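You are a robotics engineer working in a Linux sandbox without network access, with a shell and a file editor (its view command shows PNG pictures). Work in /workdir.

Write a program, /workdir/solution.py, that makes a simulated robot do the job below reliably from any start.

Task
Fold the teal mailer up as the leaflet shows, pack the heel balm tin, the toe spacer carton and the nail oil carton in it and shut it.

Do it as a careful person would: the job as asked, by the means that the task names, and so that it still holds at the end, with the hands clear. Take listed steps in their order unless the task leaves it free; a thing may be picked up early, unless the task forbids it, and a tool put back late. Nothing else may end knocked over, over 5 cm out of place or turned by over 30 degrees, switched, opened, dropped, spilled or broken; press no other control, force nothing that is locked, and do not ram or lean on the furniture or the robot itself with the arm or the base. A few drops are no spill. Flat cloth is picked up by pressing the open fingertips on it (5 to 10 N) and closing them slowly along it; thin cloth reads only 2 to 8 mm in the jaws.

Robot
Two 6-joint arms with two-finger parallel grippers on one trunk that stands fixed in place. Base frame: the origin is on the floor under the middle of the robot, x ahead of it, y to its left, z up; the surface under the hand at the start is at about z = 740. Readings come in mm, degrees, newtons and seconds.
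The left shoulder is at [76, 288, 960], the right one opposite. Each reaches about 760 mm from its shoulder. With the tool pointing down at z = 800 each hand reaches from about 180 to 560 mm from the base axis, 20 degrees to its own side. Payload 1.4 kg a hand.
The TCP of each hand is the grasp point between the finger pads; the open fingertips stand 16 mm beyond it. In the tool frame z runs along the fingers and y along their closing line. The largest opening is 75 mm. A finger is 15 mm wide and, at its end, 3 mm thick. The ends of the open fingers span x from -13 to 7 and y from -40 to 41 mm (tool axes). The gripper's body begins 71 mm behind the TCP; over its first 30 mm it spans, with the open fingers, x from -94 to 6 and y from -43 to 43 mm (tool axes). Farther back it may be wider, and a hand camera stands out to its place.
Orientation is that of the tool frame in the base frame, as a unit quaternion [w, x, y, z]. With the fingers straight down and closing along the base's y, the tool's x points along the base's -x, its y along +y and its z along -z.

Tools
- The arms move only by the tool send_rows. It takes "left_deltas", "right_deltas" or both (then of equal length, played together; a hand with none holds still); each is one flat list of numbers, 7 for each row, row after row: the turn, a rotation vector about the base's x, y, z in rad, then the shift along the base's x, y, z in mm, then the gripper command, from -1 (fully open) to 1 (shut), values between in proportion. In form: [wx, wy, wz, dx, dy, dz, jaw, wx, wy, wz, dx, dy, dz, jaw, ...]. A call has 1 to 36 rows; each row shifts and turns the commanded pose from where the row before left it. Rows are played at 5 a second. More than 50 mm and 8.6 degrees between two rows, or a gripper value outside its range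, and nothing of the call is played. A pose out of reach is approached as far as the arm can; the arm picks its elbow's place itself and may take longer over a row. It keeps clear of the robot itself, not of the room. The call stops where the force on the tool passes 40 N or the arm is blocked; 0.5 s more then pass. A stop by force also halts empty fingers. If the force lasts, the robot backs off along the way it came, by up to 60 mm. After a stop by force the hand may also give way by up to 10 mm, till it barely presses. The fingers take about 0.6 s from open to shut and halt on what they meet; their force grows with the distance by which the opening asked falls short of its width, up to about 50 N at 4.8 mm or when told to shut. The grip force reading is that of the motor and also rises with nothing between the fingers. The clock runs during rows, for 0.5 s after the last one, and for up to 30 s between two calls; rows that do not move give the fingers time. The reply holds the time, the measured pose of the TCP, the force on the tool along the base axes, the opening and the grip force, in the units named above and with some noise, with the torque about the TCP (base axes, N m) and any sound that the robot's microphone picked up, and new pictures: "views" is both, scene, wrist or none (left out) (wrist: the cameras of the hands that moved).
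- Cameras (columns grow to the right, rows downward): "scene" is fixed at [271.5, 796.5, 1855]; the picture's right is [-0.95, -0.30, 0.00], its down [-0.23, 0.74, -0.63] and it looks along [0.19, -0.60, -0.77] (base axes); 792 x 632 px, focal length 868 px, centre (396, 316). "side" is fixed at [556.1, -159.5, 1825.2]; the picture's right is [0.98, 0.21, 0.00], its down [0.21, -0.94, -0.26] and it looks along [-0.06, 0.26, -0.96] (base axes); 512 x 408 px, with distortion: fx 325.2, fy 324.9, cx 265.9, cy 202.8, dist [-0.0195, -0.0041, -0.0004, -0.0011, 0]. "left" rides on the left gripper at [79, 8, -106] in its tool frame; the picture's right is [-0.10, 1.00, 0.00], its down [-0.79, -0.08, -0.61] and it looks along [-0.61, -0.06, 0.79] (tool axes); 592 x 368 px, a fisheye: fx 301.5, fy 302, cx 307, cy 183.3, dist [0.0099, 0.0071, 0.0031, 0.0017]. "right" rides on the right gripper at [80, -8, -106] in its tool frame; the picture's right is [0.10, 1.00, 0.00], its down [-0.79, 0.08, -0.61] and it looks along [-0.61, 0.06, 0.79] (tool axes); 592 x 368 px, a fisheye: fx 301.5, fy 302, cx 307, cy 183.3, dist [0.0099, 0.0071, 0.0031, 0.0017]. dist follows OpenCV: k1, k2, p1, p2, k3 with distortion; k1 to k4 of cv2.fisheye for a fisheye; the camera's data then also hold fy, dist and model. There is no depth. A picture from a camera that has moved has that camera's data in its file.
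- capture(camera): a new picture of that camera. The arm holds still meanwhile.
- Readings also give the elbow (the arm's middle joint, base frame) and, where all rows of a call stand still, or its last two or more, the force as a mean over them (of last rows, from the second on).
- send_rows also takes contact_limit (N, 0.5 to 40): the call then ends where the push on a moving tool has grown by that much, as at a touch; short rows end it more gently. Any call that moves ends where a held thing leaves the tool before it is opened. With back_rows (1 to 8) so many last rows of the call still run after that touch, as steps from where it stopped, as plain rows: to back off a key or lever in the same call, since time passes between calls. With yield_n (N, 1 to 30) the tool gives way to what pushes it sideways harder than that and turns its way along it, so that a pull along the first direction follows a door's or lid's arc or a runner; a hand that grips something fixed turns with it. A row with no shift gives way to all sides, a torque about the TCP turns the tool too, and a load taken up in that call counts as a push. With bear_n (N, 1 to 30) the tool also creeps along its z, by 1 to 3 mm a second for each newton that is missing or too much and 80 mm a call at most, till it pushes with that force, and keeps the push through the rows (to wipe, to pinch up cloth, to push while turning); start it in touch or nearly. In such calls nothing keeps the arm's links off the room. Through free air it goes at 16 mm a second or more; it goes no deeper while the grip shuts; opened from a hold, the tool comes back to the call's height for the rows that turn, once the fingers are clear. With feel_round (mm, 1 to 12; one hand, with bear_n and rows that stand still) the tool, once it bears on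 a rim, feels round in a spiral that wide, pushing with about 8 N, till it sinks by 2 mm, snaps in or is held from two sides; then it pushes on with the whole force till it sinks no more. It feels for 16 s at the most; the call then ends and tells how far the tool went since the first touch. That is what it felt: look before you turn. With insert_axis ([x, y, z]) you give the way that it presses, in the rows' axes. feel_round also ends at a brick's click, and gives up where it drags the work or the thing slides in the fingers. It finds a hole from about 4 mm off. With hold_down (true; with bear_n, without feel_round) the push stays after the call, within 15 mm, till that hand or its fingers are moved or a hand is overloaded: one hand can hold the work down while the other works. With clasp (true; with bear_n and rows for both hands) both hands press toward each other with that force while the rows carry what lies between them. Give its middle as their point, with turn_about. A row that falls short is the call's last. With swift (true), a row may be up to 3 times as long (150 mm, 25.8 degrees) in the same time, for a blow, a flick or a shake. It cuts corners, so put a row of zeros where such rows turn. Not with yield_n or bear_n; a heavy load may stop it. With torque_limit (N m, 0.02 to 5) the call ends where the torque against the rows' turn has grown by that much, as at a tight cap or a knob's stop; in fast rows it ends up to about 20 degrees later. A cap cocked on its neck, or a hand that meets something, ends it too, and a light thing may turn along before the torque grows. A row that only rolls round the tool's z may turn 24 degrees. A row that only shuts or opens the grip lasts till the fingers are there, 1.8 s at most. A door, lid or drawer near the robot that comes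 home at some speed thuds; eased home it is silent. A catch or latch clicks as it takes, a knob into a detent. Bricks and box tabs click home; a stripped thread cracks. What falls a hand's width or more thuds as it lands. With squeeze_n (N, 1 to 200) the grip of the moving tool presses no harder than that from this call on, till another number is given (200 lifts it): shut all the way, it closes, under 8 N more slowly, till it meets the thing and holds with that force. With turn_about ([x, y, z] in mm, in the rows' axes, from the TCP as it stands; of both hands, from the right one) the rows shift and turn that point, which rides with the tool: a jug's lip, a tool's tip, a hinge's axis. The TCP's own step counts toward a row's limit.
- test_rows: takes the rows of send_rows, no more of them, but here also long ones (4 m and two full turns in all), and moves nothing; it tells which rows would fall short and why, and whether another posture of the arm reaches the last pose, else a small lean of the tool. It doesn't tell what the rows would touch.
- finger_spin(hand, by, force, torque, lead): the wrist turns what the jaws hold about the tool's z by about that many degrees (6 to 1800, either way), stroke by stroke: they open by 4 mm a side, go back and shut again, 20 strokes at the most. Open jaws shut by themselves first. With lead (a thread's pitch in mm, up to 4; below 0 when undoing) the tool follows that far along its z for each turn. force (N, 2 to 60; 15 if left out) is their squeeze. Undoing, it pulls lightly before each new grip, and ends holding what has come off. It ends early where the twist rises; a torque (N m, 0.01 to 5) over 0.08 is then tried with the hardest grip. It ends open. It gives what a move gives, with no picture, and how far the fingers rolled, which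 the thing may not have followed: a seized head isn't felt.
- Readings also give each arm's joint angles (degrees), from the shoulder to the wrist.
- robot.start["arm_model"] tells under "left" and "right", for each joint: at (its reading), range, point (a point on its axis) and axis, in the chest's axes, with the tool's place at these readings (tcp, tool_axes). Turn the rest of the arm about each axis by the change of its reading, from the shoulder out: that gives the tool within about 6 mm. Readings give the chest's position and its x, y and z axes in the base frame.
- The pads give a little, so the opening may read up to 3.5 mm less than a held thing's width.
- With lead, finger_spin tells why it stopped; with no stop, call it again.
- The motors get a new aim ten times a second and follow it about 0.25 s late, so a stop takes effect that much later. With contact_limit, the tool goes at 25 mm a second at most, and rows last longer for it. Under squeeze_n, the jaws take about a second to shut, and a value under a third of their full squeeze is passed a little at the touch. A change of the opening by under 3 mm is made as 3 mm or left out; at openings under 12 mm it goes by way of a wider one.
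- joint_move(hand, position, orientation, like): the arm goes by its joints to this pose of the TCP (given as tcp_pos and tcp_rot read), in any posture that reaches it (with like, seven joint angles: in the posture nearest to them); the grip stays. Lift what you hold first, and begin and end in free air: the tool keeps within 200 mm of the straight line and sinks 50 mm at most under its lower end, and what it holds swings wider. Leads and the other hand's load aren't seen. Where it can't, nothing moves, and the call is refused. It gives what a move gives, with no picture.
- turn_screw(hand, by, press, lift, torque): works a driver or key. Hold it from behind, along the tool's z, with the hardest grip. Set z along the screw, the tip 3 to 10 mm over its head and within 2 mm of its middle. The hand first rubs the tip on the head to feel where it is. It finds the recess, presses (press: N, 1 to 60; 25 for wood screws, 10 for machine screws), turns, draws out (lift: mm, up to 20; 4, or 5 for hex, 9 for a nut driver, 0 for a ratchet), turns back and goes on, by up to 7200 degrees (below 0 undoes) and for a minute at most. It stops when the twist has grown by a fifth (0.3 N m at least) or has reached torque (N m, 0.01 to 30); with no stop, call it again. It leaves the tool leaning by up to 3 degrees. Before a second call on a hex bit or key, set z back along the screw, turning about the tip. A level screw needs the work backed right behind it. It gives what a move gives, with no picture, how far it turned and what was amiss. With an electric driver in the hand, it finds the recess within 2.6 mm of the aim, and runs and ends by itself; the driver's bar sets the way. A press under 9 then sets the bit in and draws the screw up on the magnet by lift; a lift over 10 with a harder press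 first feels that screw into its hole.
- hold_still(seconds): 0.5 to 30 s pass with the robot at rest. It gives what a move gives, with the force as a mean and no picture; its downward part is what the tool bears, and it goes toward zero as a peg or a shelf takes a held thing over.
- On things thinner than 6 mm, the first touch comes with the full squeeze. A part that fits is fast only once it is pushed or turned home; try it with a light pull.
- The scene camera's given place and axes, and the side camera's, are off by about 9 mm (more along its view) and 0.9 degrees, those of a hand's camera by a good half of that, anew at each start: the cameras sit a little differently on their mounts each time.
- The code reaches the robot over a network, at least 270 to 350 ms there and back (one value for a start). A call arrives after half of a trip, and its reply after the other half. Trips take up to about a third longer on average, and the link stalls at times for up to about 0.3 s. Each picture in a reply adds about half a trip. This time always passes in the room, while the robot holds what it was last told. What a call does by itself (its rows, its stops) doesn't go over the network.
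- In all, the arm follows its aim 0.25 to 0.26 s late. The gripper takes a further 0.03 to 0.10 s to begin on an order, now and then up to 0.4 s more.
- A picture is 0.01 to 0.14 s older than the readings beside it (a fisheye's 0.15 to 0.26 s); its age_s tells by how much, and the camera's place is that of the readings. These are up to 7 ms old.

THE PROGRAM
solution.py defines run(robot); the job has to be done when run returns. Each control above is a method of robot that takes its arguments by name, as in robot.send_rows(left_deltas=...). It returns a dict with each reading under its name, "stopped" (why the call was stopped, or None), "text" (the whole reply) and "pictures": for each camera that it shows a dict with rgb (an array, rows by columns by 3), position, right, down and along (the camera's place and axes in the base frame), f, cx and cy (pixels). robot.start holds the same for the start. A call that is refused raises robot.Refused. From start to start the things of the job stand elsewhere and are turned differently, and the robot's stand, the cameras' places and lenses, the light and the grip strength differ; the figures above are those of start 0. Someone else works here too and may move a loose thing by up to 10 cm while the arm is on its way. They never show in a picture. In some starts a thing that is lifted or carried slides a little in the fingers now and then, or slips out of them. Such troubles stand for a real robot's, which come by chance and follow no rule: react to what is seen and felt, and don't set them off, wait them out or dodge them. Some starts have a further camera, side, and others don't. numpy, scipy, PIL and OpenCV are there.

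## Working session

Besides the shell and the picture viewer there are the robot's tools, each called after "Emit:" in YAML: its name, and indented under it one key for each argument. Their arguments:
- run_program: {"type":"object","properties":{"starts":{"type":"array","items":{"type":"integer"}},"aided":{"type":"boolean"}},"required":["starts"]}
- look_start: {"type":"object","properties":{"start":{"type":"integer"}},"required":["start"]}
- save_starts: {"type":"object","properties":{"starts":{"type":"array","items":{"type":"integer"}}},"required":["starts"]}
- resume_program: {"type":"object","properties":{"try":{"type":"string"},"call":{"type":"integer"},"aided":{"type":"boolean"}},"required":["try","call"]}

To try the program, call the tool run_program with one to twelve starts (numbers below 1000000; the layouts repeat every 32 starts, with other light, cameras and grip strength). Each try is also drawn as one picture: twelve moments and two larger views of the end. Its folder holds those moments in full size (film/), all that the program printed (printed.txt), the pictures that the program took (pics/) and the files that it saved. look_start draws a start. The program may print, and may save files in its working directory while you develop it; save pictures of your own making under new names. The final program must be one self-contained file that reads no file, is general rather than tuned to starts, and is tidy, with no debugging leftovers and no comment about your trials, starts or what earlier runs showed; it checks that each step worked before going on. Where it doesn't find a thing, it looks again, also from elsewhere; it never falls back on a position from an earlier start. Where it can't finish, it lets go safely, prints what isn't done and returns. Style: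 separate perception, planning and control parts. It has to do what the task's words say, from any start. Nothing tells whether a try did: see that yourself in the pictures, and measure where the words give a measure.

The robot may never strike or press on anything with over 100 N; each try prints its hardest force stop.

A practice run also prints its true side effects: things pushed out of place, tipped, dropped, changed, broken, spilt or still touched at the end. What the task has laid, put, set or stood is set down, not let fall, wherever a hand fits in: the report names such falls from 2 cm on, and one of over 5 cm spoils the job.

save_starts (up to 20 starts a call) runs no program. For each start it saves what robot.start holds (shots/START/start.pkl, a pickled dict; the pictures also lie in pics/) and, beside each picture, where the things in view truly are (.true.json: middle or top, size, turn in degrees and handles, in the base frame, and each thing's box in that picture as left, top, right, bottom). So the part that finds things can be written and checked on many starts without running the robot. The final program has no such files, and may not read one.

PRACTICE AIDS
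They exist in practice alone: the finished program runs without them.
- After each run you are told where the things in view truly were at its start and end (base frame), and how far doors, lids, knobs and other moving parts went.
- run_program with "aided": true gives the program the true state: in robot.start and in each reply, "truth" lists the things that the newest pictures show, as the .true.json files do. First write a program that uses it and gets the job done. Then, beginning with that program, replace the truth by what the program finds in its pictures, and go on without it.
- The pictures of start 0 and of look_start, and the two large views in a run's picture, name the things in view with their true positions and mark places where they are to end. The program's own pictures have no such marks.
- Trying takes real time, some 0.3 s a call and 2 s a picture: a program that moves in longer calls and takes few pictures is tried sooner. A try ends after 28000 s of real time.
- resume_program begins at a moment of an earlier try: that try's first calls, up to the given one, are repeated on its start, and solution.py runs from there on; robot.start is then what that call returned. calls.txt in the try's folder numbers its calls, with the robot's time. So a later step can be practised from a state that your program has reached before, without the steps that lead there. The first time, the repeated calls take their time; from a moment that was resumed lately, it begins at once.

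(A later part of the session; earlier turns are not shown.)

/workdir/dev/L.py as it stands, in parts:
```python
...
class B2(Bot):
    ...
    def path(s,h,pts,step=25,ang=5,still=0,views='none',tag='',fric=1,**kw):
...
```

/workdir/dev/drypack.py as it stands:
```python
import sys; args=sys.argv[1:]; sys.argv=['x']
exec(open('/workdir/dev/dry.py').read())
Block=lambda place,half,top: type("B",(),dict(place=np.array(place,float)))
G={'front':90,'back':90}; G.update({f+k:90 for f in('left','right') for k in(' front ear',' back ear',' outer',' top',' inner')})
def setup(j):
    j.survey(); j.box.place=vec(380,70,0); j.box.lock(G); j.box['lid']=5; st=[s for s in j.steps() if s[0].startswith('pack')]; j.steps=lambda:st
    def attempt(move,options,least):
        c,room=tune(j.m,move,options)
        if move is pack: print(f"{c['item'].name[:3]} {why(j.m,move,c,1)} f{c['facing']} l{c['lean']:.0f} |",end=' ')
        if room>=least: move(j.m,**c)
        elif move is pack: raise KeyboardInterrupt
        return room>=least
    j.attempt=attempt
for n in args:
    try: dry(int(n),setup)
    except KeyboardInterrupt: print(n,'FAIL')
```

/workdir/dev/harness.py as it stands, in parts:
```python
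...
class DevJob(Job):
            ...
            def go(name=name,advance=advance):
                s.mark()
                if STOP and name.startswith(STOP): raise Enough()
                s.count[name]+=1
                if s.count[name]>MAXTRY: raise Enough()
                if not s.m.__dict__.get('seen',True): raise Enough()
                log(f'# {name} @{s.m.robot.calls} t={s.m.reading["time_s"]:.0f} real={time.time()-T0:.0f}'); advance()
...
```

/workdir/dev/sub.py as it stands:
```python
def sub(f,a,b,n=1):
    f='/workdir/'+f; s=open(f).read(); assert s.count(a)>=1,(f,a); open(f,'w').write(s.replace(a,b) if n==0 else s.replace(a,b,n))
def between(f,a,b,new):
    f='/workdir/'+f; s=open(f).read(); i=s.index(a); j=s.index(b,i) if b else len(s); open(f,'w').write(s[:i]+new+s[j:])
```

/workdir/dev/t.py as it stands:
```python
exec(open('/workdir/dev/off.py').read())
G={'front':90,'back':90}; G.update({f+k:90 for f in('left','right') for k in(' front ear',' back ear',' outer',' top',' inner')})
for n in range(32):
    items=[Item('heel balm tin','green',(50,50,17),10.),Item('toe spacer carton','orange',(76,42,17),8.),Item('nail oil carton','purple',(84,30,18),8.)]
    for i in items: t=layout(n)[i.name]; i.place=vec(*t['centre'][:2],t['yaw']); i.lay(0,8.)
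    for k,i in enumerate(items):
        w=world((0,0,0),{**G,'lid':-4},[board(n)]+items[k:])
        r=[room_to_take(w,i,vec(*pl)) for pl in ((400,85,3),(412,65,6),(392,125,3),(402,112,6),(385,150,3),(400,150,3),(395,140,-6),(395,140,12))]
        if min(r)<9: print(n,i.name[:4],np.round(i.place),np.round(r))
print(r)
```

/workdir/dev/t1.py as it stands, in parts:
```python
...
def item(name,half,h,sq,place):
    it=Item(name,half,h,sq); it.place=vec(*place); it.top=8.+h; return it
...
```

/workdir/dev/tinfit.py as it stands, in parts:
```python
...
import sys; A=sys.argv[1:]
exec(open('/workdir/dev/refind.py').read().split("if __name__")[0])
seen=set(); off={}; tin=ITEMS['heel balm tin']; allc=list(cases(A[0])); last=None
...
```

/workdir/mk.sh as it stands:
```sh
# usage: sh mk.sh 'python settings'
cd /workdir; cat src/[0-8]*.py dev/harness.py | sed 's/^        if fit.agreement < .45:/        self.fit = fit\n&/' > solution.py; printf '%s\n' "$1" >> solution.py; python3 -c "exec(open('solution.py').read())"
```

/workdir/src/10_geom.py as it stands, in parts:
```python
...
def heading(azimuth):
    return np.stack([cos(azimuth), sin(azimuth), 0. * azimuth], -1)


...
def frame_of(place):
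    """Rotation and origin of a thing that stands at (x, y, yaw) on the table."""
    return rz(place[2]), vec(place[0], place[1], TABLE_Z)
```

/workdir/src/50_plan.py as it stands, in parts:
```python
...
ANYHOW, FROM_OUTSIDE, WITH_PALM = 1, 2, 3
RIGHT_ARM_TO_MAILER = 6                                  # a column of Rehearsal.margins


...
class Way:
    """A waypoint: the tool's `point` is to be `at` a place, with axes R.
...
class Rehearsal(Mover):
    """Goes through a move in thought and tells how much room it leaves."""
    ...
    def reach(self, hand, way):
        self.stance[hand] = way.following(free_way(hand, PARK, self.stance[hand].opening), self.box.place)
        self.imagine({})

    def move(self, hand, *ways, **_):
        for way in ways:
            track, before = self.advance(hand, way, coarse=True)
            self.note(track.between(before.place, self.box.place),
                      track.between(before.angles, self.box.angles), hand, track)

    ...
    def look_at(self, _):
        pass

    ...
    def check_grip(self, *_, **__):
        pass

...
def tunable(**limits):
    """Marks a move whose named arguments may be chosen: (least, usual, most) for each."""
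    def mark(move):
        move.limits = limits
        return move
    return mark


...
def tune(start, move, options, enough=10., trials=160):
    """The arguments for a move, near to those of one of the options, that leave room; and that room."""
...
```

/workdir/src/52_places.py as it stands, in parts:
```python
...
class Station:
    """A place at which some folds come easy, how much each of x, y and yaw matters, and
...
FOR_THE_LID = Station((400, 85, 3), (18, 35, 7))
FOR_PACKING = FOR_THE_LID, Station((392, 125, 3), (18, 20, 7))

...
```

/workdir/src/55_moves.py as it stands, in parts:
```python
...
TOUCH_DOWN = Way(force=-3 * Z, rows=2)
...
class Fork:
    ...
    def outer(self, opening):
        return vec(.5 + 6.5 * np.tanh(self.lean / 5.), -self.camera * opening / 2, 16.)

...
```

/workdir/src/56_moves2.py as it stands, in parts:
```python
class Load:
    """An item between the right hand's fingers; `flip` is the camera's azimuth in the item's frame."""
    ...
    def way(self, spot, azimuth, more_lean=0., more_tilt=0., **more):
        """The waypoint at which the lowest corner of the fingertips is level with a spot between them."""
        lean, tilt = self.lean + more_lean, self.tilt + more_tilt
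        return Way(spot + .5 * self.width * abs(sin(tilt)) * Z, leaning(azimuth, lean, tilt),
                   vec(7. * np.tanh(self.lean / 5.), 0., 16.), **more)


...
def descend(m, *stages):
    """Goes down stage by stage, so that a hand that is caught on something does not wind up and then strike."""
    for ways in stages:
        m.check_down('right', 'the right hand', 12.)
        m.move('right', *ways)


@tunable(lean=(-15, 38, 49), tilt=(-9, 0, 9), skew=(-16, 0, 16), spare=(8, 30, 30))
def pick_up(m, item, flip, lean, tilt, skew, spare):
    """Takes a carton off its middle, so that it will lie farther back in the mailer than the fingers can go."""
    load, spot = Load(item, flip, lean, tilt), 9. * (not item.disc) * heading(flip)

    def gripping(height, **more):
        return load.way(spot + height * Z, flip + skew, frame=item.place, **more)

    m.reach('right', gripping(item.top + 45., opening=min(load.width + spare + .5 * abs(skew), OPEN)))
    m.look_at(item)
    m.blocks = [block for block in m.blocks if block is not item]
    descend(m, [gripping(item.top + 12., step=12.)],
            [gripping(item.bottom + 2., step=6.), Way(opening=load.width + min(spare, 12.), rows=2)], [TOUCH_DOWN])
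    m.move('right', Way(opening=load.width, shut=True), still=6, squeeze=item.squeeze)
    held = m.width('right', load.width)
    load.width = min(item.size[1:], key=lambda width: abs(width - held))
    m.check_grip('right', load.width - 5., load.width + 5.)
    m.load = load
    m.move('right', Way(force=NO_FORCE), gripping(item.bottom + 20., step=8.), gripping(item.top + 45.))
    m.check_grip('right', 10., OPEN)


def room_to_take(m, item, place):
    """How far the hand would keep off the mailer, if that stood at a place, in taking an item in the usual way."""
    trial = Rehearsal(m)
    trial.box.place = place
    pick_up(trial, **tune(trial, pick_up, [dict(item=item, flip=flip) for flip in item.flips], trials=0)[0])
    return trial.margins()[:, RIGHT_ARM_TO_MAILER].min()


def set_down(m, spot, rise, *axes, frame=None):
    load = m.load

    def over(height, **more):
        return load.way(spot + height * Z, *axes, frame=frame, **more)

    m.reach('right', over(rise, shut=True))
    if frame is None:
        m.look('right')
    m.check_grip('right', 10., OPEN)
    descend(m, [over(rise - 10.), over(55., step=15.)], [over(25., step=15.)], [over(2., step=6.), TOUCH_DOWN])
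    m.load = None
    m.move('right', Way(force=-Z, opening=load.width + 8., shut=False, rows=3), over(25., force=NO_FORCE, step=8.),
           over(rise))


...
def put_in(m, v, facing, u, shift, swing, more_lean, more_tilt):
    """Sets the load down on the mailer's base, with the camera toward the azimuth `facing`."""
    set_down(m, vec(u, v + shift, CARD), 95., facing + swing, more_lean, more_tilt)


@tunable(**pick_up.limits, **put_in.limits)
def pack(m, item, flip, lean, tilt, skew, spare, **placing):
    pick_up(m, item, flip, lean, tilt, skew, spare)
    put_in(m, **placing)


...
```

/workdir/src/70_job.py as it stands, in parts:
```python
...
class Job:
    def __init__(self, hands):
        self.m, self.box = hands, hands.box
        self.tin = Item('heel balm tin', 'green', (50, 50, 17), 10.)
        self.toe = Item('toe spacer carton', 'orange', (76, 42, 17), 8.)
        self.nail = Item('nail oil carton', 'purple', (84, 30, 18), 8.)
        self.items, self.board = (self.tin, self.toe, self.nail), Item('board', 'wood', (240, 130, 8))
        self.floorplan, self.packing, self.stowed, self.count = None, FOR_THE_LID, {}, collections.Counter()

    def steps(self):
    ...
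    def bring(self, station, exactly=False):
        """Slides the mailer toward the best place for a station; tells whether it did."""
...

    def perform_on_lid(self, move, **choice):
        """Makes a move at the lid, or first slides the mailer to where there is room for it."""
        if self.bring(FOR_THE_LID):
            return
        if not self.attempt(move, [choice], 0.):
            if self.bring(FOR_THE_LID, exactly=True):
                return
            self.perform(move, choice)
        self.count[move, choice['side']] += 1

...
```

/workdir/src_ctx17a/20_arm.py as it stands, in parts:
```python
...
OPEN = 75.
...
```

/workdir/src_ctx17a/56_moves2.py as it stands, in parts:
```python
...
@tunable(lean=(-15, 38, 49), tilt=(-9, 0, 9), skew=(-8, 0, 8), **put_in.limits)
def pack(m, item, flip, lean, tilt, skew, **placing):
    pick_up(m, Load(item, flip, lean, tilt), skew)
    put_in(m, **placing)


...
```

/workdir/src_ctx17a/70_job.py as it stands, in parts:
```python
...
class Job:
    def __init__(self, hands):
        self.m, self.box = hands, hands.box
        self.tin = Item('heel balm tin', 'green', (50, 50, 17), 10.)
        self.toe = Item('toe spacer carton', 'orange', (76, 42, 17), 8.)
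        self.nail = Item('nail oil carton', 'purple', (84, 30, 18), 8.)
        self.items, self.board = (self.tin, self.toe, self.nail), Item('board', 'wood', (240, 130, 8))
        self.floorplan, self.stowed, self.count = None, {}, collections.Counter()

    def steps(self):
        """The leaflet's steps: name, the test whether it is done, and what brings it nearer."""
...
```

Emit:
resume_program:
  try: "077_start134"
  call: 329
  aided: true

```text
start 134: the program ran to its end; ended at 834 s after 41 calls; force stops 0; side effects: none; picture: runs/080_start134/film.png
truly, at the start (base frame, mm): teal mailer middle [470.0, 353.0, 741.0], turned -74.0 degrees; heel balm tin middle [423.0, -137.0, 756.0], turned -63.0 degrees; teal mailer inside top [474.0, 354.0, 743.0], turned -74.0 degrees; toe spacer carton middle [492.0, -94.0, 756.0], turned -58.0 degrees; nail oil carton middle [556.0, -55.0, 757.0], turned -53.0 degrees; teal mailer front wall middle [381.0, 328.0, 741.0], turned to 0.0 degrees (shut 90.0, open 0.0); teal mailer right front ear middle [416.0, 206.0, 741.0], turned to -0.0 degrees (shut 90.0, open 0.0); teal mailer left front ear middle [347.0, 451.0, 741.0], turned to -0.0 degrees (shut 90.0, open 0.0); teal mailer right outer wall middle [507.0, 223.0, 741.0], turned to 0.0 degrees (shut 90.0, open 0.0); teal mailer right wall top middle [516.0, 190.0, 741.0], turned to 0.0 degrees (shut 90.0, open 0.0); teal mailer left outer wall middle [433.0, 483.0, 741.0], turned to 0.0 degrees (shut 90.0, open 0.0); teal mailer right inner wall middle [526.0, 157.0, 741.0], turned to 0.0 degrees (shut 90.0, open 0.0); teal mailer left wall top middle [424.0, 517.0, 741.0], turned to 0.0 degrees (shut 90.0, open 0.0); teal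 mailer back wall middle [560.0, 379.0, 741.0], turned to -0.0 degrees (shut 90.0, open 0.0); teal mailer right back ear middle [593.0, 256.0, 741.0], turned to 0.0 degrees (shut 90.0, open 0.0); teal mailer left inner wall middle [414.0, 550.0, 741.0], turned to 0.0 degrees (shut 90.0, open 0.0)
truly, at the end (base frame, mm): teal mailer middle [396.0, 86.0, 741.0], turned -87.0 degrees; heel balm tin middle [391.0, 134.0, 751.0], turned -79.0 degrees; teal mailer inside top [400.0, 87.0, 743.0], turned -87.0 degrees; toe spacer carton middle [400.0, 26.0, 751.0], turned -176.0 degrees; nail oil carton middle [398.0, 73.0, 752.0], turned -170.0 degrees; teal mailer left lid wing middle [430.0, 180.0, 866.0], turned to 91.0 degrees (shut 90.0, open 0.0); teal mailer left wall top middle [390.0, 186.0, 805.0], turned to 83.5 degrees (shut 90.0, open 0.0); teal mailer left front ear middle [356.0, 184.0, 772.0], turned to 89.5 degrees (shut 90.0, open 0.0); teal mailer left outer wall middle [390.0, 190.0, 773.0], turned to 89.6 degrees (shut 90.0, open 0.0); teal mailer tuck flap middle [461.0, 90.0, 952.0], turned to 1.0 degrees (shut 90.0, open 0.0); teal mailer left inner wall middle [390.0, 183.0, 774.0], turned to 95.8 degrees (shut 90.0, open 0.0); teal mailer left back ear middle [424.0, 188.0, 771.0], turned to 89.6 degrees (shut 90.0, open 0.0); teal mailer lid middle [459.0, 90.0, 864.0], turned to -2.5 degrees (shut 90.0, open 0.0); teal mailer front wall middle [334.0, 83.0, 773.0], turned to 89.4 degrees (shut 90.0, open 0.0); teal mailer back wall middle [457.0, 90.0, 773.0], turned to 90.6 degrees (shut 90.0, open 0.0); teal mailer right lid wing middle [465.0, -25.0, 865.0], turned to 0.6 degrees (shut 90.0, open 0.0)
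truly, parts that move: teal mailer front wall turns from 90 (shut) to 0 (open) degrees: 0 at the start, 0 to 144.4 on the way, 89.4 at the end; teal mailer right front ear turns from 90 (shut) to 0 (open) degrees: -0 at the start, -13.6 to 169 on the way, 89.5 at the end; teal mailer left front ear turns from 90 (shut) to 0 (open) degrees: -0 at the start, -13.6 to 167.1 on the way, 89.5 at the end; teal mailer right outer wall turns from 90 (shut) to 0 (open) degrees: 0 at the start, 0 to 90.3 on the way, 89.6 at the end; teal mailer right wall top turns from 90 (shut) to 0 (open) degrees: 0 at the start, 0 to 96.8 on the way, 84.3 at the end; teal mailer left outer wall turns from 90 (shut) to 0 (open) degrees: 0 at the start, 0 to 90.3 on the way, 89.6 at the end; teal mailer right inner wall turns from 90 (shut) to 0 (open) degrees: 0 at the start, 0 to 110.1 on the way, 95.1 at the end; teal mailer left wall top turns from 90 (shut) to 0 (open) degrees: 0 at the start, 0 to 98.2 on the way, 83.5 at the end
stopped
wall 04:06:06 04:08:34 calls 370 time 831.9 real 148
```

```bash
cd /workdir && cut -c1-190 runs/080_start134/trace.txt | head -24; python3 - <<'E'
import sys; sys.path.insert(0,'/workdir/dev')
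from sub import *
f='src/56_moves2.py'
between(f,"@tunable(lean=(-15, 38, 49), tilt","    m.move('right', Way(opening=load.width, shut=True)",'''@tunable(lean=(-15, 38, 49), tilt=(-9, 0, 9), skew=(-16, 0, 16))
def pick_up(m, item, flip, lean, tilt, skew):
    """Takes a carton off its middle, so that it will lie farther back in the mailer than the fingers can go."""
    load, spot = Load(item, flip, lean, tilt), 9. * (not item.disc) * heading(flip)
    turn, origin = frame_of(item.place)
    sides = origin + (spot + np.outer((.5, -.5), load.width * heading(flip + 90.))) @ turn.T
    others = [block for block in m.blocks if block is not item]
    gap = min([33.] + [block.gap(sides).min() for block in others if block.top > item.bottom])
    spare = max(gap - 3., 8.)

    def gripping(height, **more):
        return load.way(spot + height * Z, flip + skew, frame=item.place, **more)

    m.reach('right', gripping(item.top + 45., opening=min(load.width + 30. + .5 * abs(skew), OPEN)))
    m.look_at(item)
    m.blocks = others
    descend(m, [gripping(item.top + 12., opening=min(load.width + spare + .5 * abs(skew), OPEN), step=12.)],
            [gripping(item.bottom + 2., step=6.), Way(opening=load.width + min(spare, 12.), rows=2)], [TOUCH_DOWN])
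''')
sub(f,"m.check_grip('right', 10., OPEN)","m.check_grip('right', load.width / 2, OPEN)",0)
sub(f,"skew, spare, **placing","skew, **placing")
sub(f,"tilt, skew, spare)","tilt, skew)")
E
grep -n "^#" runs/079_start139/trace.txt; sh mk.sh "RESUME=('079_start139',278); FROM='pack the toe'; STOP='pack the nail'; MAXTRY=9; SNAP={'pack':('right',)}"
```

```text
   [332] look lr 0.96 [398 85 4] err [-3 6 0]  
# pack the nail oil carton @332 t=744 real=4
   [332] spot True nail [553 -48 -53] roll 0 bot 8 q 0.40 true [556 -55 757] -53.0 tilt 0
   board [488 -92 32] q 0.48
 = pack Rbox=1@1/22 lean=37 tilt=7 skew=-16 spare=26 u=-5 shift=-1 swing=5 more_lean=-3 more_tilt=3 flip=0 facing=180 v=-10 
      ~333 travel r at [152 -158 73] short [-2 -3 0] w 64.1
   [334] look_at nail [554 -47 -52] roll 0 bot 8 q 0.51 true [556 -55 757] -53.0 tilt 0
      ~335 move r at [154 -157 40] short [3 -1 1] w 64.1
      ~336 move r at [154 -157 12] short [3 -2 0] w 41.9
      ~337 move r at [154 -157 12] short [3 -1 -0] w 41.9
      ~338 move r at [154 -157 12] short [5 -1 1] w 29.5
      ~339 move r at [154 -157 73] short [5 0 10] w 29.5
      ~340 travel r at [-5 -11 100] short [4 8 5] w 29.5
   [342] look r 0.93 [398 85 4] err [-3 7 0]  
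      ~343 move r at [-5 -11 60] short [-1 3 0] w 29.5
      ~344 move r at [-5 -11 30] short [-1 2 -1] w 29.5
      ~345 move r at [-5 -11 7] short [0 3 2] w 29.3
      ~346 move r at [-5 -11 100] short [-5 3 2] w 38.2
      ~347 travel r at [-101 -447 271] short [-2 6 -1] w 38.2
   [350] look lr 0.96 [398 86 4] err [-3 7 0]  
   [350] spot True nail [399 80 -170] roll 0 bot 3 q 0.38 0.30 0.28 0.25 true [400 72 752] -170.0 tilt 0
   [353] look lr 0.95 [398 86 4] err [-3 7 1]  
# bend the left wing @353 t=790 real=73
 = fold_wing Lik=11@0/30 lean=50 along=52 first_u=3 first_v=33 first_camera=220 last_u=-53 last_v=-15 last_camera=249 side=1 camera=-1  
2:# pack the heel balm tin @245 t=541 real=3
30:# pack the toe spacer carton @270 t=593 real=65
42:# pack the toe spacer carton @278 t=610 real=80
66:# pack the toe spacer carton @299 t=658 real=130
93:# pack the nail oil carton @324 t=702 real=188
```

Emit:
resume_program:
  try: "079_start139"
  call: 278
  aided: true

```text
start 139: the program ran to its end; ended at 621 s after 7 calls; force stops 0; side effects: none; picture: runs/081_start139/film.png
truly, at the start (base frame, mm): teal mailer middle [403.0, 0.0, 741.0], turned -55.0 degrees; heel balm tin middle [325.0, -248.0, 756.0], turned -173.0 degrees; teal mailer inside top [406.0, 2.0, 743.0], turned -55.0 degrees; toe spacer carton middle [342.0, -327.0, 756.0], turned -168.0 degrees; nail oil carton middle [358.0, -400.0, 757.0], turned -163.0 degrees; teal mailer left front ear middle [255.0, 52.0, 741.0], turned to -0.0 degrees (shut 90.0, open 0.0); teal mailer front wall middle [327.0, -53.0, 741.0], turned to 0.0 degrees (shut 90.0, open 0.0); teal mailer left outer wall middle [326.0, 110.0, 741.0], turned to 0.0 degrees (shut 90.0,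 open 0.0); teal mailer left wall top middle [306.0, 139.0, 741.0], turned to 0.0 degrees (shut 90.0, open 0.0); order board middle [341.0, -324.0, 744.0], turned -168.0 degrees; teal mailer left inner wall middle [286.0, 167.0, 741.0], turned to 0.0 degrees (shut 90.0, open 0.0); teal mailer left back ear middle [406.0, 157.0, 741.0], turned to 0.0 degrees (shut 90.0, open 0.0); teal mailer back wall middle [480.0, 53.0, 741.0], turned to -0.0 degrees (shut 90.0, open 0.0); teal mailer right front ear middle [401.0, -157.0, 741.0], turned to -0.0 degrees (shut 90.0, open 0.0); teal mailer right outer wall middle [480.0, -111.0, 741.0], turned to 0.0 degrees (shut 90.0, open 0.0); teal mailer right wall top middle [500.0, -140.0, 741.0], turned to 0.0 degrees (shut 90.0, open 0.0)
truly, at the end (base frame, mm): teal mailer middle [411.0, 93.0, 741.0], turned -85.0 degrees; heel balm tin middle [404.0, 139.0, 751.0], turned -123.0 degrees; teal mailer inside top [415.0, 93.0, 743.0], turned -85.0 degrees; toe spacer carton middle [336.0, -357.0, 756.0], turned -168.0 degrees; nail oil carton middle [358.0, -400.0, 757.0], turned -163.0 degrees; teal mailer left lid wing middle [466.0, 214.0, 865.0], turned to 0.9 degrees (shut 90.0, open 0.0); order board middle [341.0, -324.0, 744.0], turned -168.0 degrees; teal mailer left wall top middle [402.0, 193.0, 805.0], turned to 89.8 degrees (shut 90.0, open 0.0); teal mailer left outer wall middle [401.0, 196.0, 773.0], turned to 89.6 degrees (shut 90.0, open 0.0); teal mailer left inner wall middle [402.0, 189.0, 774.0], turned to 89.5 degrees (shut 90.0, open 0.0); teal mailer tuck flap middle [483.0, 100.0, 952.0], turned to -1.2 degrees (shut 90.0, open 0.0); teal mailer lid middle [477.0, 99.0, 864.0], turned to -2.2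 degrees (shut 90.0, open 0.0); teal mailer front wall middle [349.0, 88.0, 773.0], turned to 89.0 degrees (shut 90.0, open 0.0); teal mailer back wall middle [473.0, 99.0, 773.0], turned to 88.8 degrees (shut 90.0, open 0.0); teal mailer right lid wing middle [487.0, -16.0, 865.0], turned to 0.7 degrees (shut 90.0, open 0.0); teal mailer right wall top middle [420.0, -7.0, 805.0], turned to 83.7 degrees (shut 90.0, open 0.0)
truly, parts that move: teal mailer left front ear turns from 90 (shut) to 0 (open) degrees: -0 at the start, -0 to -0 on the way, -0 at the end; teal mailer front wall turns from 90 (shut) to 0 (open) degrees: 0 at the start, 0 to 89.9 on the way, 89 at the end; teal mailer left outer wall turns from 90 (shut) to 0 (open) degrees: 0 at the start, 0 to 89.6 on the way, 89.6 at the end; teal mailer left wall top turns from 90 (shut) to 0 (open) degrees: 0 at the start, 0 to 89.8 on the way, 89.8 at the end; teal mailer left inner wall turns from 90 (shut) to 0 (open) degrees: 0 at the start, 0 to 89.5 on the way, 89.5 at the end; teal mailer left back ear turns from 90 (shut) to 0 (open) degrees: 0 at the start, 0 to 89.5 on the way, 89.5 at the end; teal mailer back wall turns from 90 (shut) to 0 (open) degrees: -0 at the start, -0 to 89.3 on the way, 88.8 at the end; teal mailer right front ear turns from 90 (shut) to 0 (open) degrees: -0 at the start, -0 to 89.5 on the way, 89.5 at the end
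810, in run
    print('UNDONE',job.work()[:1])
                   ~~~~~~~~^^
  File "solution.py", line 2369, in work
    advance()
    ~~~~~~~^^
  File "solution.py", line 2774, in go
    log(f'# {name} @{s.m.robot.calls} t={s.m.reading["time_s"]:.0f} real={time.time()-T0:.0f}'); advance()
                                                                                                 ~~~~~~~^^
  File "solution.py", line 2595, in pack
    if not m.load and not self.ready_to_take(item):
                          ~~~~~~~~~~~~~~~~~~^^^^^^
  File "solution.py", line 2622, in ready_to_take
    if self.packed(item) or self.bring(self.packing) or self.make_way(item):
                                                        ~~~~~~~~~~~~~^^^^^^
  File "solution.py", line 2632, in make_way
    other, = set(FOR_PACKING) - {self.packing}
    ^^^^^^
ValueError: too many values to unpack (expected 1)

wall 04:10:45 04:10:58 calls 285 time 620.4 real 13
```

```bash
cd /workdir && python3 - <<'E'
import sys; sys.path.insert(0,'/workdir/dev')
from sub import *
f='src/56_moves2.py'
between(f,'def room_to_take','def set_down','''def room_to_take(m, item, place):
    """The room that there would be for taking an item, if the mailer stood at a place."""
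    trial = Rehearsal(m)
    trial.box.place = place
    return tune(trial, pick_up, [dict(item=item, flip=flip) for flip in item.flips])[1]


''')
sub(f,"@tunable(lean=(-15, 38, 49), tilt=(-9, 0, 9), skew=(-16, 0, 16))","@tunable(lean=(34, 38, 46), tilt=(-9, 0, 9), skew=(-16, 0, 16))")
sub(f,"@tunable(**pick_up.limits, **put_in.limits)","@tunable(**dict(pick_up.limits, lean=(-15, 38, 49)), **put_in.limits)")
sub('src/50_plan.py','RIGHT_ARM_TO_MAILER = 6                                  # a column of Rehearsal.margins\n','')
sub('src/52_places.py','FOR_PACKING = FOR_THE_LID, Station((392, 125, 3), (18, 20, 7))','OUT_OF_THE_WAY = Station((390, 135, 3), (18, 20, 7))')
f='src/70_job.py'
sub(f,"        self.floorplan, self.packing, self.stowed, self.count = None, FOR_THE_LID, {}, collections.Counter()\n","        self.floorplan, self.stowed, self.count = None, {}, collections.Counter()\n        self.for_packing, self.in_reserve = FOR_THE_LID, OUT_OF_THE_WAY\n")
sub(f,"self.bring(self.packing)","self.bring(self.for_packing)",0)
between(f,"        other, = set(FOR_PACKING)","    def perform_on_lid",'''        room = room_to_take(self.m, item, self.box.place)
        if room >= 10. or room > room_to_take(self.m, item, self.in_reserve.ideal) - 2.:
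            return False
        self.for_packing, self.in_reserve = self.in_reserve, self.for_packing
        return self.bring(self.for_packing, exactly=True)

''')
E
sed -i 's/((400,85,3),(412,65,6),.*,(395,140,12))/((400,85,3),(395,91,4),(412,65,6),(390,135,3),(400,125,6))/; s/min(r)<9/min(r)<10/' dev/t.py; time python3 dev/t.py | head -n -1
sh mk.sh "RESUME=('079_start139',278); FROM='pack the toe'; STOP='pack the nail'; MAXTRY=9; SNAP={'pack':('right',)}
def prepare(job): job.for_packing, job.in_reserve = FOR_THE_LID, OUT_OF_THE_WAY"
```

```text
4 nail [ 564. -125.  -44.] [12. 11. -7. 11. 12.]
6 nail [556. -55. -53.] [ 5.  8. -9.  9.  9.]
8 nail [492. -73. -65.] [11. 12. -7. 12. 12.]
14 toe  [ 307. -242.   -9.] [-7. -7. -7. -7. -7.]
14 nail [ 320. -168.   -4.] [-0. -0. -0. -0. -0.]
17 heel [540. -80. 113.] [11. 10.  1. 12. 12.]
20 nail [ 231. -328.   93.] [-7. -7. -7. -7. -7.]
22 heel [ 759. -187.   65.] [-23. -23. -23. -23. -23.]
22 toe  [ 683. -160.   71.] [9. 9. 9. 9. 9.]
26 heel [ 248. -282.  -70.] [5. 5. 5. 5. 5.]
real	1m1.974s
user	1m1.932s
sys	0m0.043s
```

Emit:
resume_program:
  try: "079_start139"
  call: 278
  aided: true

```text
start 139: the program ran to its end; ended at 671 s after 39 calls; force stops 0; side effects: none; picture: runs/082_start139/film.png
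truly, at the start (base frame, mm): teal mailer middle [403.0, 0.0, 741.0], turned -55.0 degrees; heel balm tin middle [325.0, -248.0, 756.0], turned -173.0 degrees; teal mailer inside top [406.0, 2.0, 743.0], turned -55.0 degrees; toe spacer carton middle [342.0, -327.0, 756.0], turned -168.0 degrees; nail oil carton middle [358.0, -400.0, 757.0], turned -163.0 degrees; teal mailer left front ear middle [255.0, 52.0, 741.0], turned to -0.0 degrees (shut 90.0, open 0.0); teal mailer front wall middle [327.0, -53.0, 741.0], turned to 0.0 degrees (shut 90.0, open 0.0); teal mailer left outer wall middle [326.0, 110.0, 741.0], turned to 0.0 degrees (shut 90.0, open 0.0); teal mailer left wall top middle [306.0, 139.0, 741.0], turned to 0.0 degrees (shut 90.0, open 0.0); order board middle [341.0, -324.0, 744.0], turned -168.0 degrees; teal mailer left inner wall middle [286.0, 167.0, 741.0], turned to 0.0 degrees (shut 90.0, open 0.0); teal mailer left back ear middle [406.0, 157.0, 741.0], turned to 0.0 degrees (shut 90.0, open 0.0); teal mailer back wall middle [480.0, 53.0, 741.0], turned to -0.0 degrees (shut 90.0, open 0.0); teal mailer right front ear middle [401.0, -157.0, 741.0], turned to -0.0 degrees (shut 90.0, open 0.0); teal mailer right outer wall middle [480.0, -111.0, 741.0], turned to 0.0 degrees (shut 90.0, open 0.0); teal mailer right wall top middle [500.0, -140.0, 741.0], turned to 0.0 degrees (shut 90.0, open 0.0)
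truly, at the end (base frame, mm): teal mailer middle [411.0, 93.0, 741.0], turned -85.0 degrees; heel balm tin middle [404.0, 140.0, 751.0], turned -123.0 degrees; teal mailer inside top [415.0, 94.0, 743.0], turned -85.0 degrees; toe spacer carton middle [417.0, 37.0, 751.0], turned -177.0 degrees; nail oil carton middle [358.0, -400.0, 757.0], turned -163.0 degrees; teal mailer left lid wing middle [466.0, 214.0, 865.0], turned to 0.9 degrees (shut 90.0, open 0.0); order board middle [341.0, -324.0, 744.0], turned -168.0 degrees; teal mailer left wall top middle [402.0, 193.0, 805.0], turned to 89.8 degrees (shut 90.0, open 0.0); teal mailer left outer wall middle [402.0, 197.0, 773.0], turned to 89.6 degrees (shut 90.0, open 0.0); teal mailer left inner wall middle [402.0, 189.0, 774.0], turned to 89.5 degrees (shut 90.0, open 0.0); teal mailer tuck flap middle [482.0, 100.0, 952.0], turned to -1.2 degrees (shut 90.0, open 0.0); teal mailer lid middle [477.0, 99.0, 864.0], turned to -2.1 degrees (shut 90.0, open 0.0); teal mailer front wall middle [349.0, 88.0, 773.0], turned to 89.1 degrees (shut 90.0, open 0.0); teal mailer back wall middle [473.0, 99.0, 773.0], turned to 89.0 degrees (shut 90.0, open 0.0); teal mailer right lid wing middle [487.0, -16.0, 865.0], turned to 0.7 degrees (shut 90.0, open 0.0); teal mailer right wall top middle [420.0, -6.0, 805.0], turned to 83.7 degrees (shut 90.0, open 0.0)
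truly, parts that move: teal mailer left front ear turns from 90 (shut) to 0 (open) degrees: -0 at the start, -0 to 89.5 on the way, 89.5 at the end; teal mailer front wall turns from 90 (shut) to 0 (open) degrees: 0 at the start, 0 to 89.1 on the way, 89.1 at the end; teal mailer left outer wall turns from 90 (shut) to 0 (open) degrees: 0 at the start, 0 to 89.6 on the way, 89.6 at the end; teal mailer left wall top turns from 90 (shut) to 0 (open) degrees: 0 at the start, 0 to 89.8 on the way, 89.8 at the end; teal mailer left inner wall turns from 90 (shut) to 0 (open) degrees: 0 at the start, 0 to 89.5 on the way, 89.5 at the end; teal mailer left back ear turns from 90 (shut) to 0 (open) degrees: 0 at the start, 0 to 89.5 on the way, 89.5 at the end; teal mailer back wall turns from 90 (shut) to 0 (open) degrees: -0 at the start, -0 to 89 on the way, 89 at the end; teal mailer right front ear turns from 90 (shut) to 0 (open) degrees: -0 at the start, -0 to 89.5 on the way, 89.5 at the end
stopped
wall 04:12:40 04:14:12 calls 317 time 665.9 real 92
```

```bash
cd /workdir && cut -c1-190 runs/082_start139/trace.txt | grep -v peek
```

```text
   [281] look lr 0.96 [411 93 5] err [-12 -6 -1]  
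# pack the toe spacer carton @281 t=610 real=4
   [281] spot True toe  [316 -363 189] roll 0 bot 8 q 0.30 0.12 0.09 0.18 true [336 -357 756] -168.0 tilt 0
 = hover Lik=11@0/1 lean=-12 swing=0 distance=270 
      ~282 travel r at [-73 -457 134] short [0 1 1] w 74.0
   [284] look r 0.90 [411 93 5] err [-12 -5 -1]  
      ~285 travel r at [-104 -443 271] short [3 -1 -1] w 74.0
   [285] spot True toe  [316 -364 191] roll 0 bot 8 q 0.43 0.17 0.18 0.25 true [336 -357 756] -168.0 tilt 0
   [285] spot True nail [337 -409 -164] roll 0 bot 8 q 0.42 true [358 -400 757] -163.0 tilt 0
   board [322 -331 -79] q 0.65 [341 -324 744] -168.0
 = pack Rbox=3@17/22 lean=30 tilt=4 skew=8 u=-5 shift=-0 swing=-1 more_lean=-2 more_tilt=4 flip=0 facing=180 v=-53 
      ~286 travel r at [-123 -446 71] short [-2 -1 -1] w 74.0
   [287] look_at toe  [318 -363 192] roll 0 bot 8 q 0.65 true [336 -357 756] -168.0 tilt 0
      ~288 move r at [-121 -446 38] short [-0 -1 2] w 58.0
      ~290 move r at [-121 -446 11] short [-1 -3 1] w 51.8
      ~292 move r at [-121 -446 11] short [-1 -2 1] w 51.8
      ~294 move r at [-121 -446 11] short [-1 -5 1] w 41.9
      ~296 move r at [-121 -446 71] short [-1 -2 -1] w 41.8
      ~299 travel r at [-5 -53 101] short [-4 0 3] w 41.8
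   [301] look r 0.87 [411 93 5] err [-13 -6 -1]  
      ~302 move r at [-5 -53 61] short [-3 1 -2] w 41.8
      ~304 move r at [-5 -53 31] short [-3 1 -1] w 41.8
      ~306 move r at [-5 -53 8] short [-1 2 1] w 41.8
      ~308 move r at [-5 -53 101] short [-4 3 1] w 50.6
      ~311 travel r at [-104 -442 271] short [3 -2 2] w 50.6
   [314] look lr 0.95 [411 93 5] err [-13 -5 -1]  
   [314] spot True toe  [404 30 182] roll 0 bot 3 q 0.37 0.16 0.21 0.07 true [417 37 751] -177.0 tilt 0
   [317] look lr 0.95 [411 93 5] err [-13 -5 -1]  
stopped
wall 04:12:40 04:14:12 calls 317 time 665.9 real 92
```

```bash
cd /workdir && sed -i '/^Block=/d' dev/drypack.py && sed -i 's/    j.survey(); j.box.place/    if os.environ.get("ASIDE"): j.for_packing,j.in_reserve=j.in_reserve,j.for_packing\n&/' dev/drypack.py && sed -i "s/if move is pack: print(f/if move is pack and room<1: print(f/" dev/drypack.py && (python3 dev/drypack.py $(seq 0 31) > v/p0.txt 2>&1 & ASIDE=1 python3 dev/drypack.py 4 6 8 17 21 10 > v/p1.txt 2>&1; wait); sed 's/ robot .* pics [0-9]*//' v/p0.txt v/p1.txt | cut -c1-170; grep -hv "^ \|^#\|test drop\|^wall\|^UNDONE" runs/077_start13[0-8]/trace.txt | cut -c1-150 | sort | uniq -c
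```

```text
0 ok [] 11s
1 ok [] 9s
nai Rblk=-0@17/22 f180 l38 | 2 ok [] 10s
3 ok [] 10s
4 ok [] 11s
5 ok [] 10s
nai Rblk=0@17/22 f180 l36 | 6 ok [] 13s
nai Rblk=-1@17/22 f180 l38 | 7 ok [] 10s
8 ok [] 10s
9 ok [] 11s
10 ok [] 11s
11 ok [] 10s
12 ok [] 11s
13 ok [] 10s
14 ok [] 15s
nai Rblk=-1@17/22 f180 l32 | 15 ok [] 10s
16 ok [] 10s
17 ok [] 11s
18 ok [] 11s
19 ok [] 10s
nai Rtrunk=-6@2/22 f180 l30 | 20 ok [] 13s
21 ok [] 11s
22 ok [] 24s
23 ok [] 11s
nai Rblk=-0@18/23 f180 l33 | 24 ok [] 11s
25 ok [] 10s
nai Rblk=-1@17/22 f180 l33 | 26 ok [] 15s
27 ok [] 10s
nai Rblk=-0@17/22 f180 l27 | 28 ok [] 10s
29 ok [] 10s
30 ok [] 10s
31 ok [] 10s
4 ok [] 11s
6 ok [] 13s
nai Rblk=-2@17/22 f180 l38 | 8 ok [] 10s
nai Rblk=-0@17/22 f180 l38 | 17 ok [] 11s
nai Rblk=-1@17/22 f180 l30 | 21 ok [] 11s
nai Rblk=-1@17/22 f180 l40 | 10 ok [] 11s
      1 pack the heel balm tin: the right arm was stopped: stopped in row 6 (right hand): the held thing left the tool; the commanded pose is now the measured
      1 pack the nail oil carton: the right arm was stopped: stopped in row 9 (right hand): the force on the tool passed its limit at 91 N (the readings are f
      1 pack the nail oil carton: the right fingers stand 2 mm apart, not 13 to 23
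```

```bash
cd /workdir && sh mk.sh "DROP=1; MAXTRY=10
def _survey(s):
    Job.survey(s)
    if any(np.linalg.norm(i.place[:2]-(520,-90))<48 for i in s.items): s.for_packing,s.in_reserve=s.in_reserve,s.for_packing; log('ASIDE')
DevJob.survey=_survey"
```

```text
(no output)
```

Emit:
run_program:
  starts: [164,166,168,170,174,177,180,181,182,186]
  aided: true

```text
start 164: the program ran to its end; ended at 1207 s after 572 calls; force stops 0; side effects: pc spacers on the floor; pc spacers was dropped, not set down; picture: runs/083_start164/film.png
truly, at the start (base frame, mm): teal mailer middle [448.0, 195.0, 741.0], turned -105.0 degrees; heel balm tin middle [447.0, -228.0, 756.0], turned -54.0 degrees; teal mailer inside top [452.0, 194.0, 743.0], turned -105.0 degrees; toe spacer carton middle [507.0, -174.0, 756.0], turned -49.0 degrees; nail oil carton middle [564.0, -125.0, 757.0], turned -44.0 degrees; teal mailer front wall middle [359.0, 220.0, 741.0], turned to 0.0 degrees (shut 90.0, open 0.0); teal mailer right front ear middle [326.0, 96.0, 741.0], turned to -0.0 degrees (shut 90.0, open 0.0); teal mailer right outer wall middle [413.0, 65.0, 741.0], turned to 0.0 degrees (shut 90.0, open 0.0); teal mailer left front ear middle [393.0, 342.0, 741.0], turned to -0.0 degrees (shut 90.0, open 0.0); teal mailer right wall top middle [403.0, 31.0, 741.0], turned to 0.0 degrees (shut 90.0, open 0.0); teal mailer left outer wall middle [484.0, 325.0, 741.0], turned to 0.0 degrees (shut 90.0, open 0.0); teal mailer back wall middle [538.0, 170.0, 741.0], turned to -0.0 degrees (shut 90.0, open 0.0); teal mailer right inner wall middle [394.0, -2.0, 741.0], turned to 0.0 degrees (shut 90.0, open 0.0); teal mailer right back ear middle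 [503.0, 48.0, 741.0], turned to 0.0 degrees (shut 90.0, open 0.0); teal mailer left wall top middle [493.0, 359.0, 741.0], turned to 0.0 degrees (shut 90.0, open 0.0); teal mailer left back ear middle [570.0, 294.0, 741.0], turned to 0.0 degrees (shut 90.0, open 0.0)
truly, at the end (base frame, mm): teal mailer middle [410.0, 104.0, 741.0], turned -90.0 degrees; heel balm tin middle [413.0, 159.0, 752.0], turned -107.0 degrees; teal mailer inside top [414.0, 104.0, 743.0], turned -90.0 degrees; toe spacer carton middle [278.0, 387.0, 8.0], turned 40.0 degrees; nail oil carton middle [562.0, -118.0, 757.0], turned -44.0 degrees; teal mailer left lid wing middle [476.0, 220.0, 865.0], turned to 1.1 degrees (shut 90.0, open 0.0); teal mailer left wall top middle [409.0, 204.0, 805.0], turned to 90.2 degrees (shut 90.0, open 0.0); teal mailer tuck flap middle [486.0, 104.0, 952.0], turned to -1.2 degrees (shut 90.0, open 0.0); teal mailer left front ear middle [375.0, 204.0, 772.0], turned to 89.5 degrees (shut 90.0, open 0.0); teal mailer left outer wall middle [409.0, 207.0, 773.0], turned to 89.6 degrees (shut 90.0, open 0.0); teal mailer left inner wall middle [409.0, 200.0, 773.0], turned to 89.1 degrees (shut 90.0, open 0.0); teal mailer left back ear middle [444.0, 204.0, 772.0], turned to 89.5 degrees (shut 90.0, open 0.0); teal mailer lid middle [478.0, 104.0, 864.0], turned to -4.5 degrees (shut 90.0, open 0.0); teal mailer front wall middle [348.0, 103.0, 773.0], turned to 89.1 degrees (shut 90.0, open 0.0); teal mailer back wall middle [472.0, 104.0, 773.0], turned to 89.3 degrees (shut 90.0, open 0.0); order board middle [505.0, -176.0, 744.0], turned -49.0 degrees
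truly, parts that move: teal mailer front wall turns from 90 (shut) to 0 (open) degrees: 0 at the start, 0 to 144.5 on the way, 89.1 at the end; teal mailer right front ear turns from 90 (shut) to 0 (open) degrees: -0 at the start, -14 to 165.9 on the way, 89.5 at the end; teal mailer right outer wall turns from 90 (shut) to 0 (open) degrees: 0 at the start, 0 to 90.4 on the way, 89.6 at the end; teal mailer left front ear turns from 90 (shut) to 0 (open) degrees: -0 at the start, -14 to 169.1 on the way, 89.5 at the end; teal mailer right wall top turns from 90 (shut) to 0 (open) degrees: 0 at the start, 0 to 97.9 on the way, 89.3 at the end; teal mailer left outer wall turns from 90 (shut) to 0 (open) degrees: 0 at the start, 0 to 90.4 on the way, 89.6 at the end; teal mailer back wall turns from 90 (shut) to 0 (open) degrees: -0 at the start, -0.6 to 160.6 on the way, 89.3 at the end; teal mailer right inner wall turns from 90 (shut) to 0 (open) degrees: 0 at the start, 0 to 109.5 on the way, 90 at the end
stopped
wall 04:21:53 04:54:45 calls 572 time 1204.8 real 1972

start 166: the program ran to its end; ended at 1139 s after 507 calls; force stops 1, the hardest at 40 N; side effects: pc spacers was dropped, not set down; toe spacer carton was let fall 6 cm into its place; picture: runs/083_start166/film.png
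truly, at the start (base frame, mm): teal mailer middle [470.0, 353.0, 741.0], turned -74.0 degrees; heel balm tin middle [423.0, -137.0, 756.0], turned -63.0 degrees; teal mailer inside top [474.0, 354.0, 743.0], turned -74.0 degrees; toe spacer carton middle [492.0, -94.0, 756.0], turned -58.0 degrees; nail oil carton middle [556.0, -55.0, 757.0], turned -53.0 degrees; teal mailer front wall middle [381.0, 328.0, 741.0], turned to 0.0 degrees (shut 90.0, open 0.0); teal mailer right front ear middle [416.0, 206.0, 741.0], turned to -0.0 degrees (shut 90.0, open 0.0); teal mailer left front ear middle [347.0, 451.0, 741.0], turned to -0.0 degrees (shut 90.0, open 0.0); teal mailer right outer wall middle [507.0, 223.0, 741.0], turned to 0.0 degrees (shut 90.0, open 0.0); teal mailer right wall top middle [516.0, 190.0, 741.0], turned to 0.0 degrees (shut 90.0, open 0.0); teal mailer left outer wall middle [433.0, 483.0, 741.0], turned to 0.0 degrees (shut 90.0, open 0.0); teal mailer right inner wall middle [526.0, 157.0, 741.0], turned to 0.0 degrees (shut 90.0, open 0.0); teal mailer left wall top middle [424.0, 517.0, 741.0], turned to 0.0 degrees (shut 90.0, open 0.0); teal mailer back wall middle [560.0, 379.0, 741.0], turned to -0.0 degrees (shut 90.0, open 0.0); teal mailer right back ear middle [593.0, 256.0, 741.0], turned to 0.0 degrees (shut 90.0, open 0.0); teal mailer left inner wall middle [414.0, 550.0, 741.0], turned to 0.0 degrees (shut 90.0, open 0.0)
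truly, at the end (base frame, mm): teal mailer middle [385.0, 99.0, 741.0], turned -86.0 degrees; heel balm tin middle [380.0, 150.0, 752.0], turned -63.0 degrees; teal mailer inside top [389.0, 100.0, 743.0], turned -86.0 degrees; toe spacer carton middle [387.0, 39.0, 751.0], turned 5.0 degrees; nail oil carton middle [389.0, 90.0, 752.0], turned -174.0 degrees; teal mailer left wall top middle [378.0, 199.0, 805.0], turned to 88.1 degrees (shut 90.0, open 0.0); teal mailer left front ear middle [344.0, 197.0, 772.0], turned to 89.5 degrees (shut 90.0, open 0.0); teal mailer left outer wall middle [378.0, 203.0, 773.0], turned to 89.6 degrees (shut 90.0, open 0.0); teal mailer left lid wing middle [379.0, 191.0, 779.0], turned to 91.2 degrees (shut 90.0, open 0.0); teal mailer left inner wall middle [378.0, 195.0, 774.0], turned to 91.2 degrees (shut 90.0, open 0.0); teal mailer left back ear middle [411.0, 201.0, 771.0], turned to 89.6 degrees (shut 90.0, open 0.0); teal mailer lid middle [385.0, 99.0, 802.0], turned to 91.0 degrees (shut 90.0, open 0.0); teal mailer front wall middle [323.0, 95.0, 773.0], turned to 89.2 degrees (shut 90.0, open 0.0); teal mailer tuck flap middle [326.0, 95.0, 772.0], turned to 88.6 degrees (shut 90.0, open 0.0); teal mailer back wall middle [446.0, 104.0, 773.0], turned to 91.2 degrees (shut 90.0, open 0.0); teal mailer right wall top middle [392.0, -1.0, 805.0], turned to 90.3 degrees (shut 90.0, open 0.0)
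truly, parts that move: teal mailer front wall turns from 90 (shut) to 0 (open) degrees: 0 at the start, 0 to 145.3 on the way, 89.2 at the end; teal mailer right front ear turns from 90 (shut) to 0 (open) degrees: -0 at the start, -15.2 to 166.8 on the way, 89.5 at the end; teal mailer left front ear turns from 90 (shut) to 0 (open) degrees: -0 at the start, -15.2 to 165.2 on the way, 89.5 at the end; teal mailer right outer wall turns from 90 (shut) to 0 (open) degrees: 0 at the start, 0 to 90.4 on the way, 89.6 at the end; teal mailer right wall top turns from 90 (shut) to 0 (open) degrees: 0 at the start, 0 to 98 on the way, 90.3 at the end; teal mailer left outer wall turns from 90 (shut) to 0 (open) degrees: 0 at the start, 0 to 90.4 on the way, 89.6 at the end; teal mailer right inner wall turns from 90 (shut) to 0 (open) degrees: 0 at the start, 0 to 104.3 on the way, 89.1 at the end; teal mailer left wall top turns from 90 (shut) to 0 (open) degrees: 0 at the start, 0 to 98.2 on the way, 88.1 at the end
fold up the front wall: the left arm was stopped: stopped in row 24 (left hand): the force on the tool passed its limit at 40 N (the readings are from after the stop); the commanded pose is now the measured one
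UNDONE []
wall 04:21:53 04:55:32 calls 507 time 1137.0 real 2019

start 168: the program ran to its end; ended at 1052 s after 455 calls; force stops 0; side effects: pc oil was dropped, not set down; pc balm was dropped, not set down; pc spacers was dropped, not set down; heel balm tin was let fall 15 cm into its place; toe spacer carton was let fall 13 cm into its place; nail oil carton was let fall 21 cm into its place; picture: runs/083_start168/film.png
truly, at the start (base frame, mm): teal mailer middle [355.0, 279.0, 741.0], turned -89.0 degrees; heel balm tin middle [345.0, -125.0, 756.0], turned -76.0 degrees; teal mailer inside top [359.0, 279.0, 743.0], turned -89.0 degrees; toe spacer carton middle [421.0, -98.0, 756.0], turned -70.0 degrees; nail oil carton middle [492.0, -73.0, 757.0], turned -65.0 degrees; teal mailer right outer wall middle [356.0, 144.0, 741.0], turned to 0.0 degrees (shut 90.0, open 0.0); teal mailer right front ear middle [264.0, 150.0, 741.0], turned to 0.0 degrees (shut 90.0, open 0.0); teal mailer right wall top middle [356.0, 109.0, 741.0], turned to 0.0 degrees (shut 90.0, open 0.0); teal mailer front wall middle [262.0, 278.0, 741.0], turned to 0.0 degrees (shut 90.0, open 0.0); teal mailer right back ear middle [448.0, 152.0, 741.0], turned to 0.0 degrees (shut 90.0, open 0.0); teal mailer right inner wall middle [357.0, 74.0, 741.0], turned to 0.0 degrees (shut 90.0, open 0.0); teal mailer back wall middle [448.0, 280.0, 741.0], turned to -0.0 degrees (shut 90.0, open 0.0); teal mailer right lid wing middle [541.0, 165.0, 741.0], turned to 0.0 degrees (shut 90.0, open 0.0); teal mailer left outer wall middle [353.0, 414.0, 741.0], turned to 0.0 degrees (shut 90.0, open 0.0); teal mailer lid middle [539.0, 280.0, 741.0], turned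 to -0.0 degrees (shut 90.0, open 0.0); teal mailer left front ear middle [262.0, 405.0, 741.0], turned to 0.0 degrees (shut 90.0, open 0.0)
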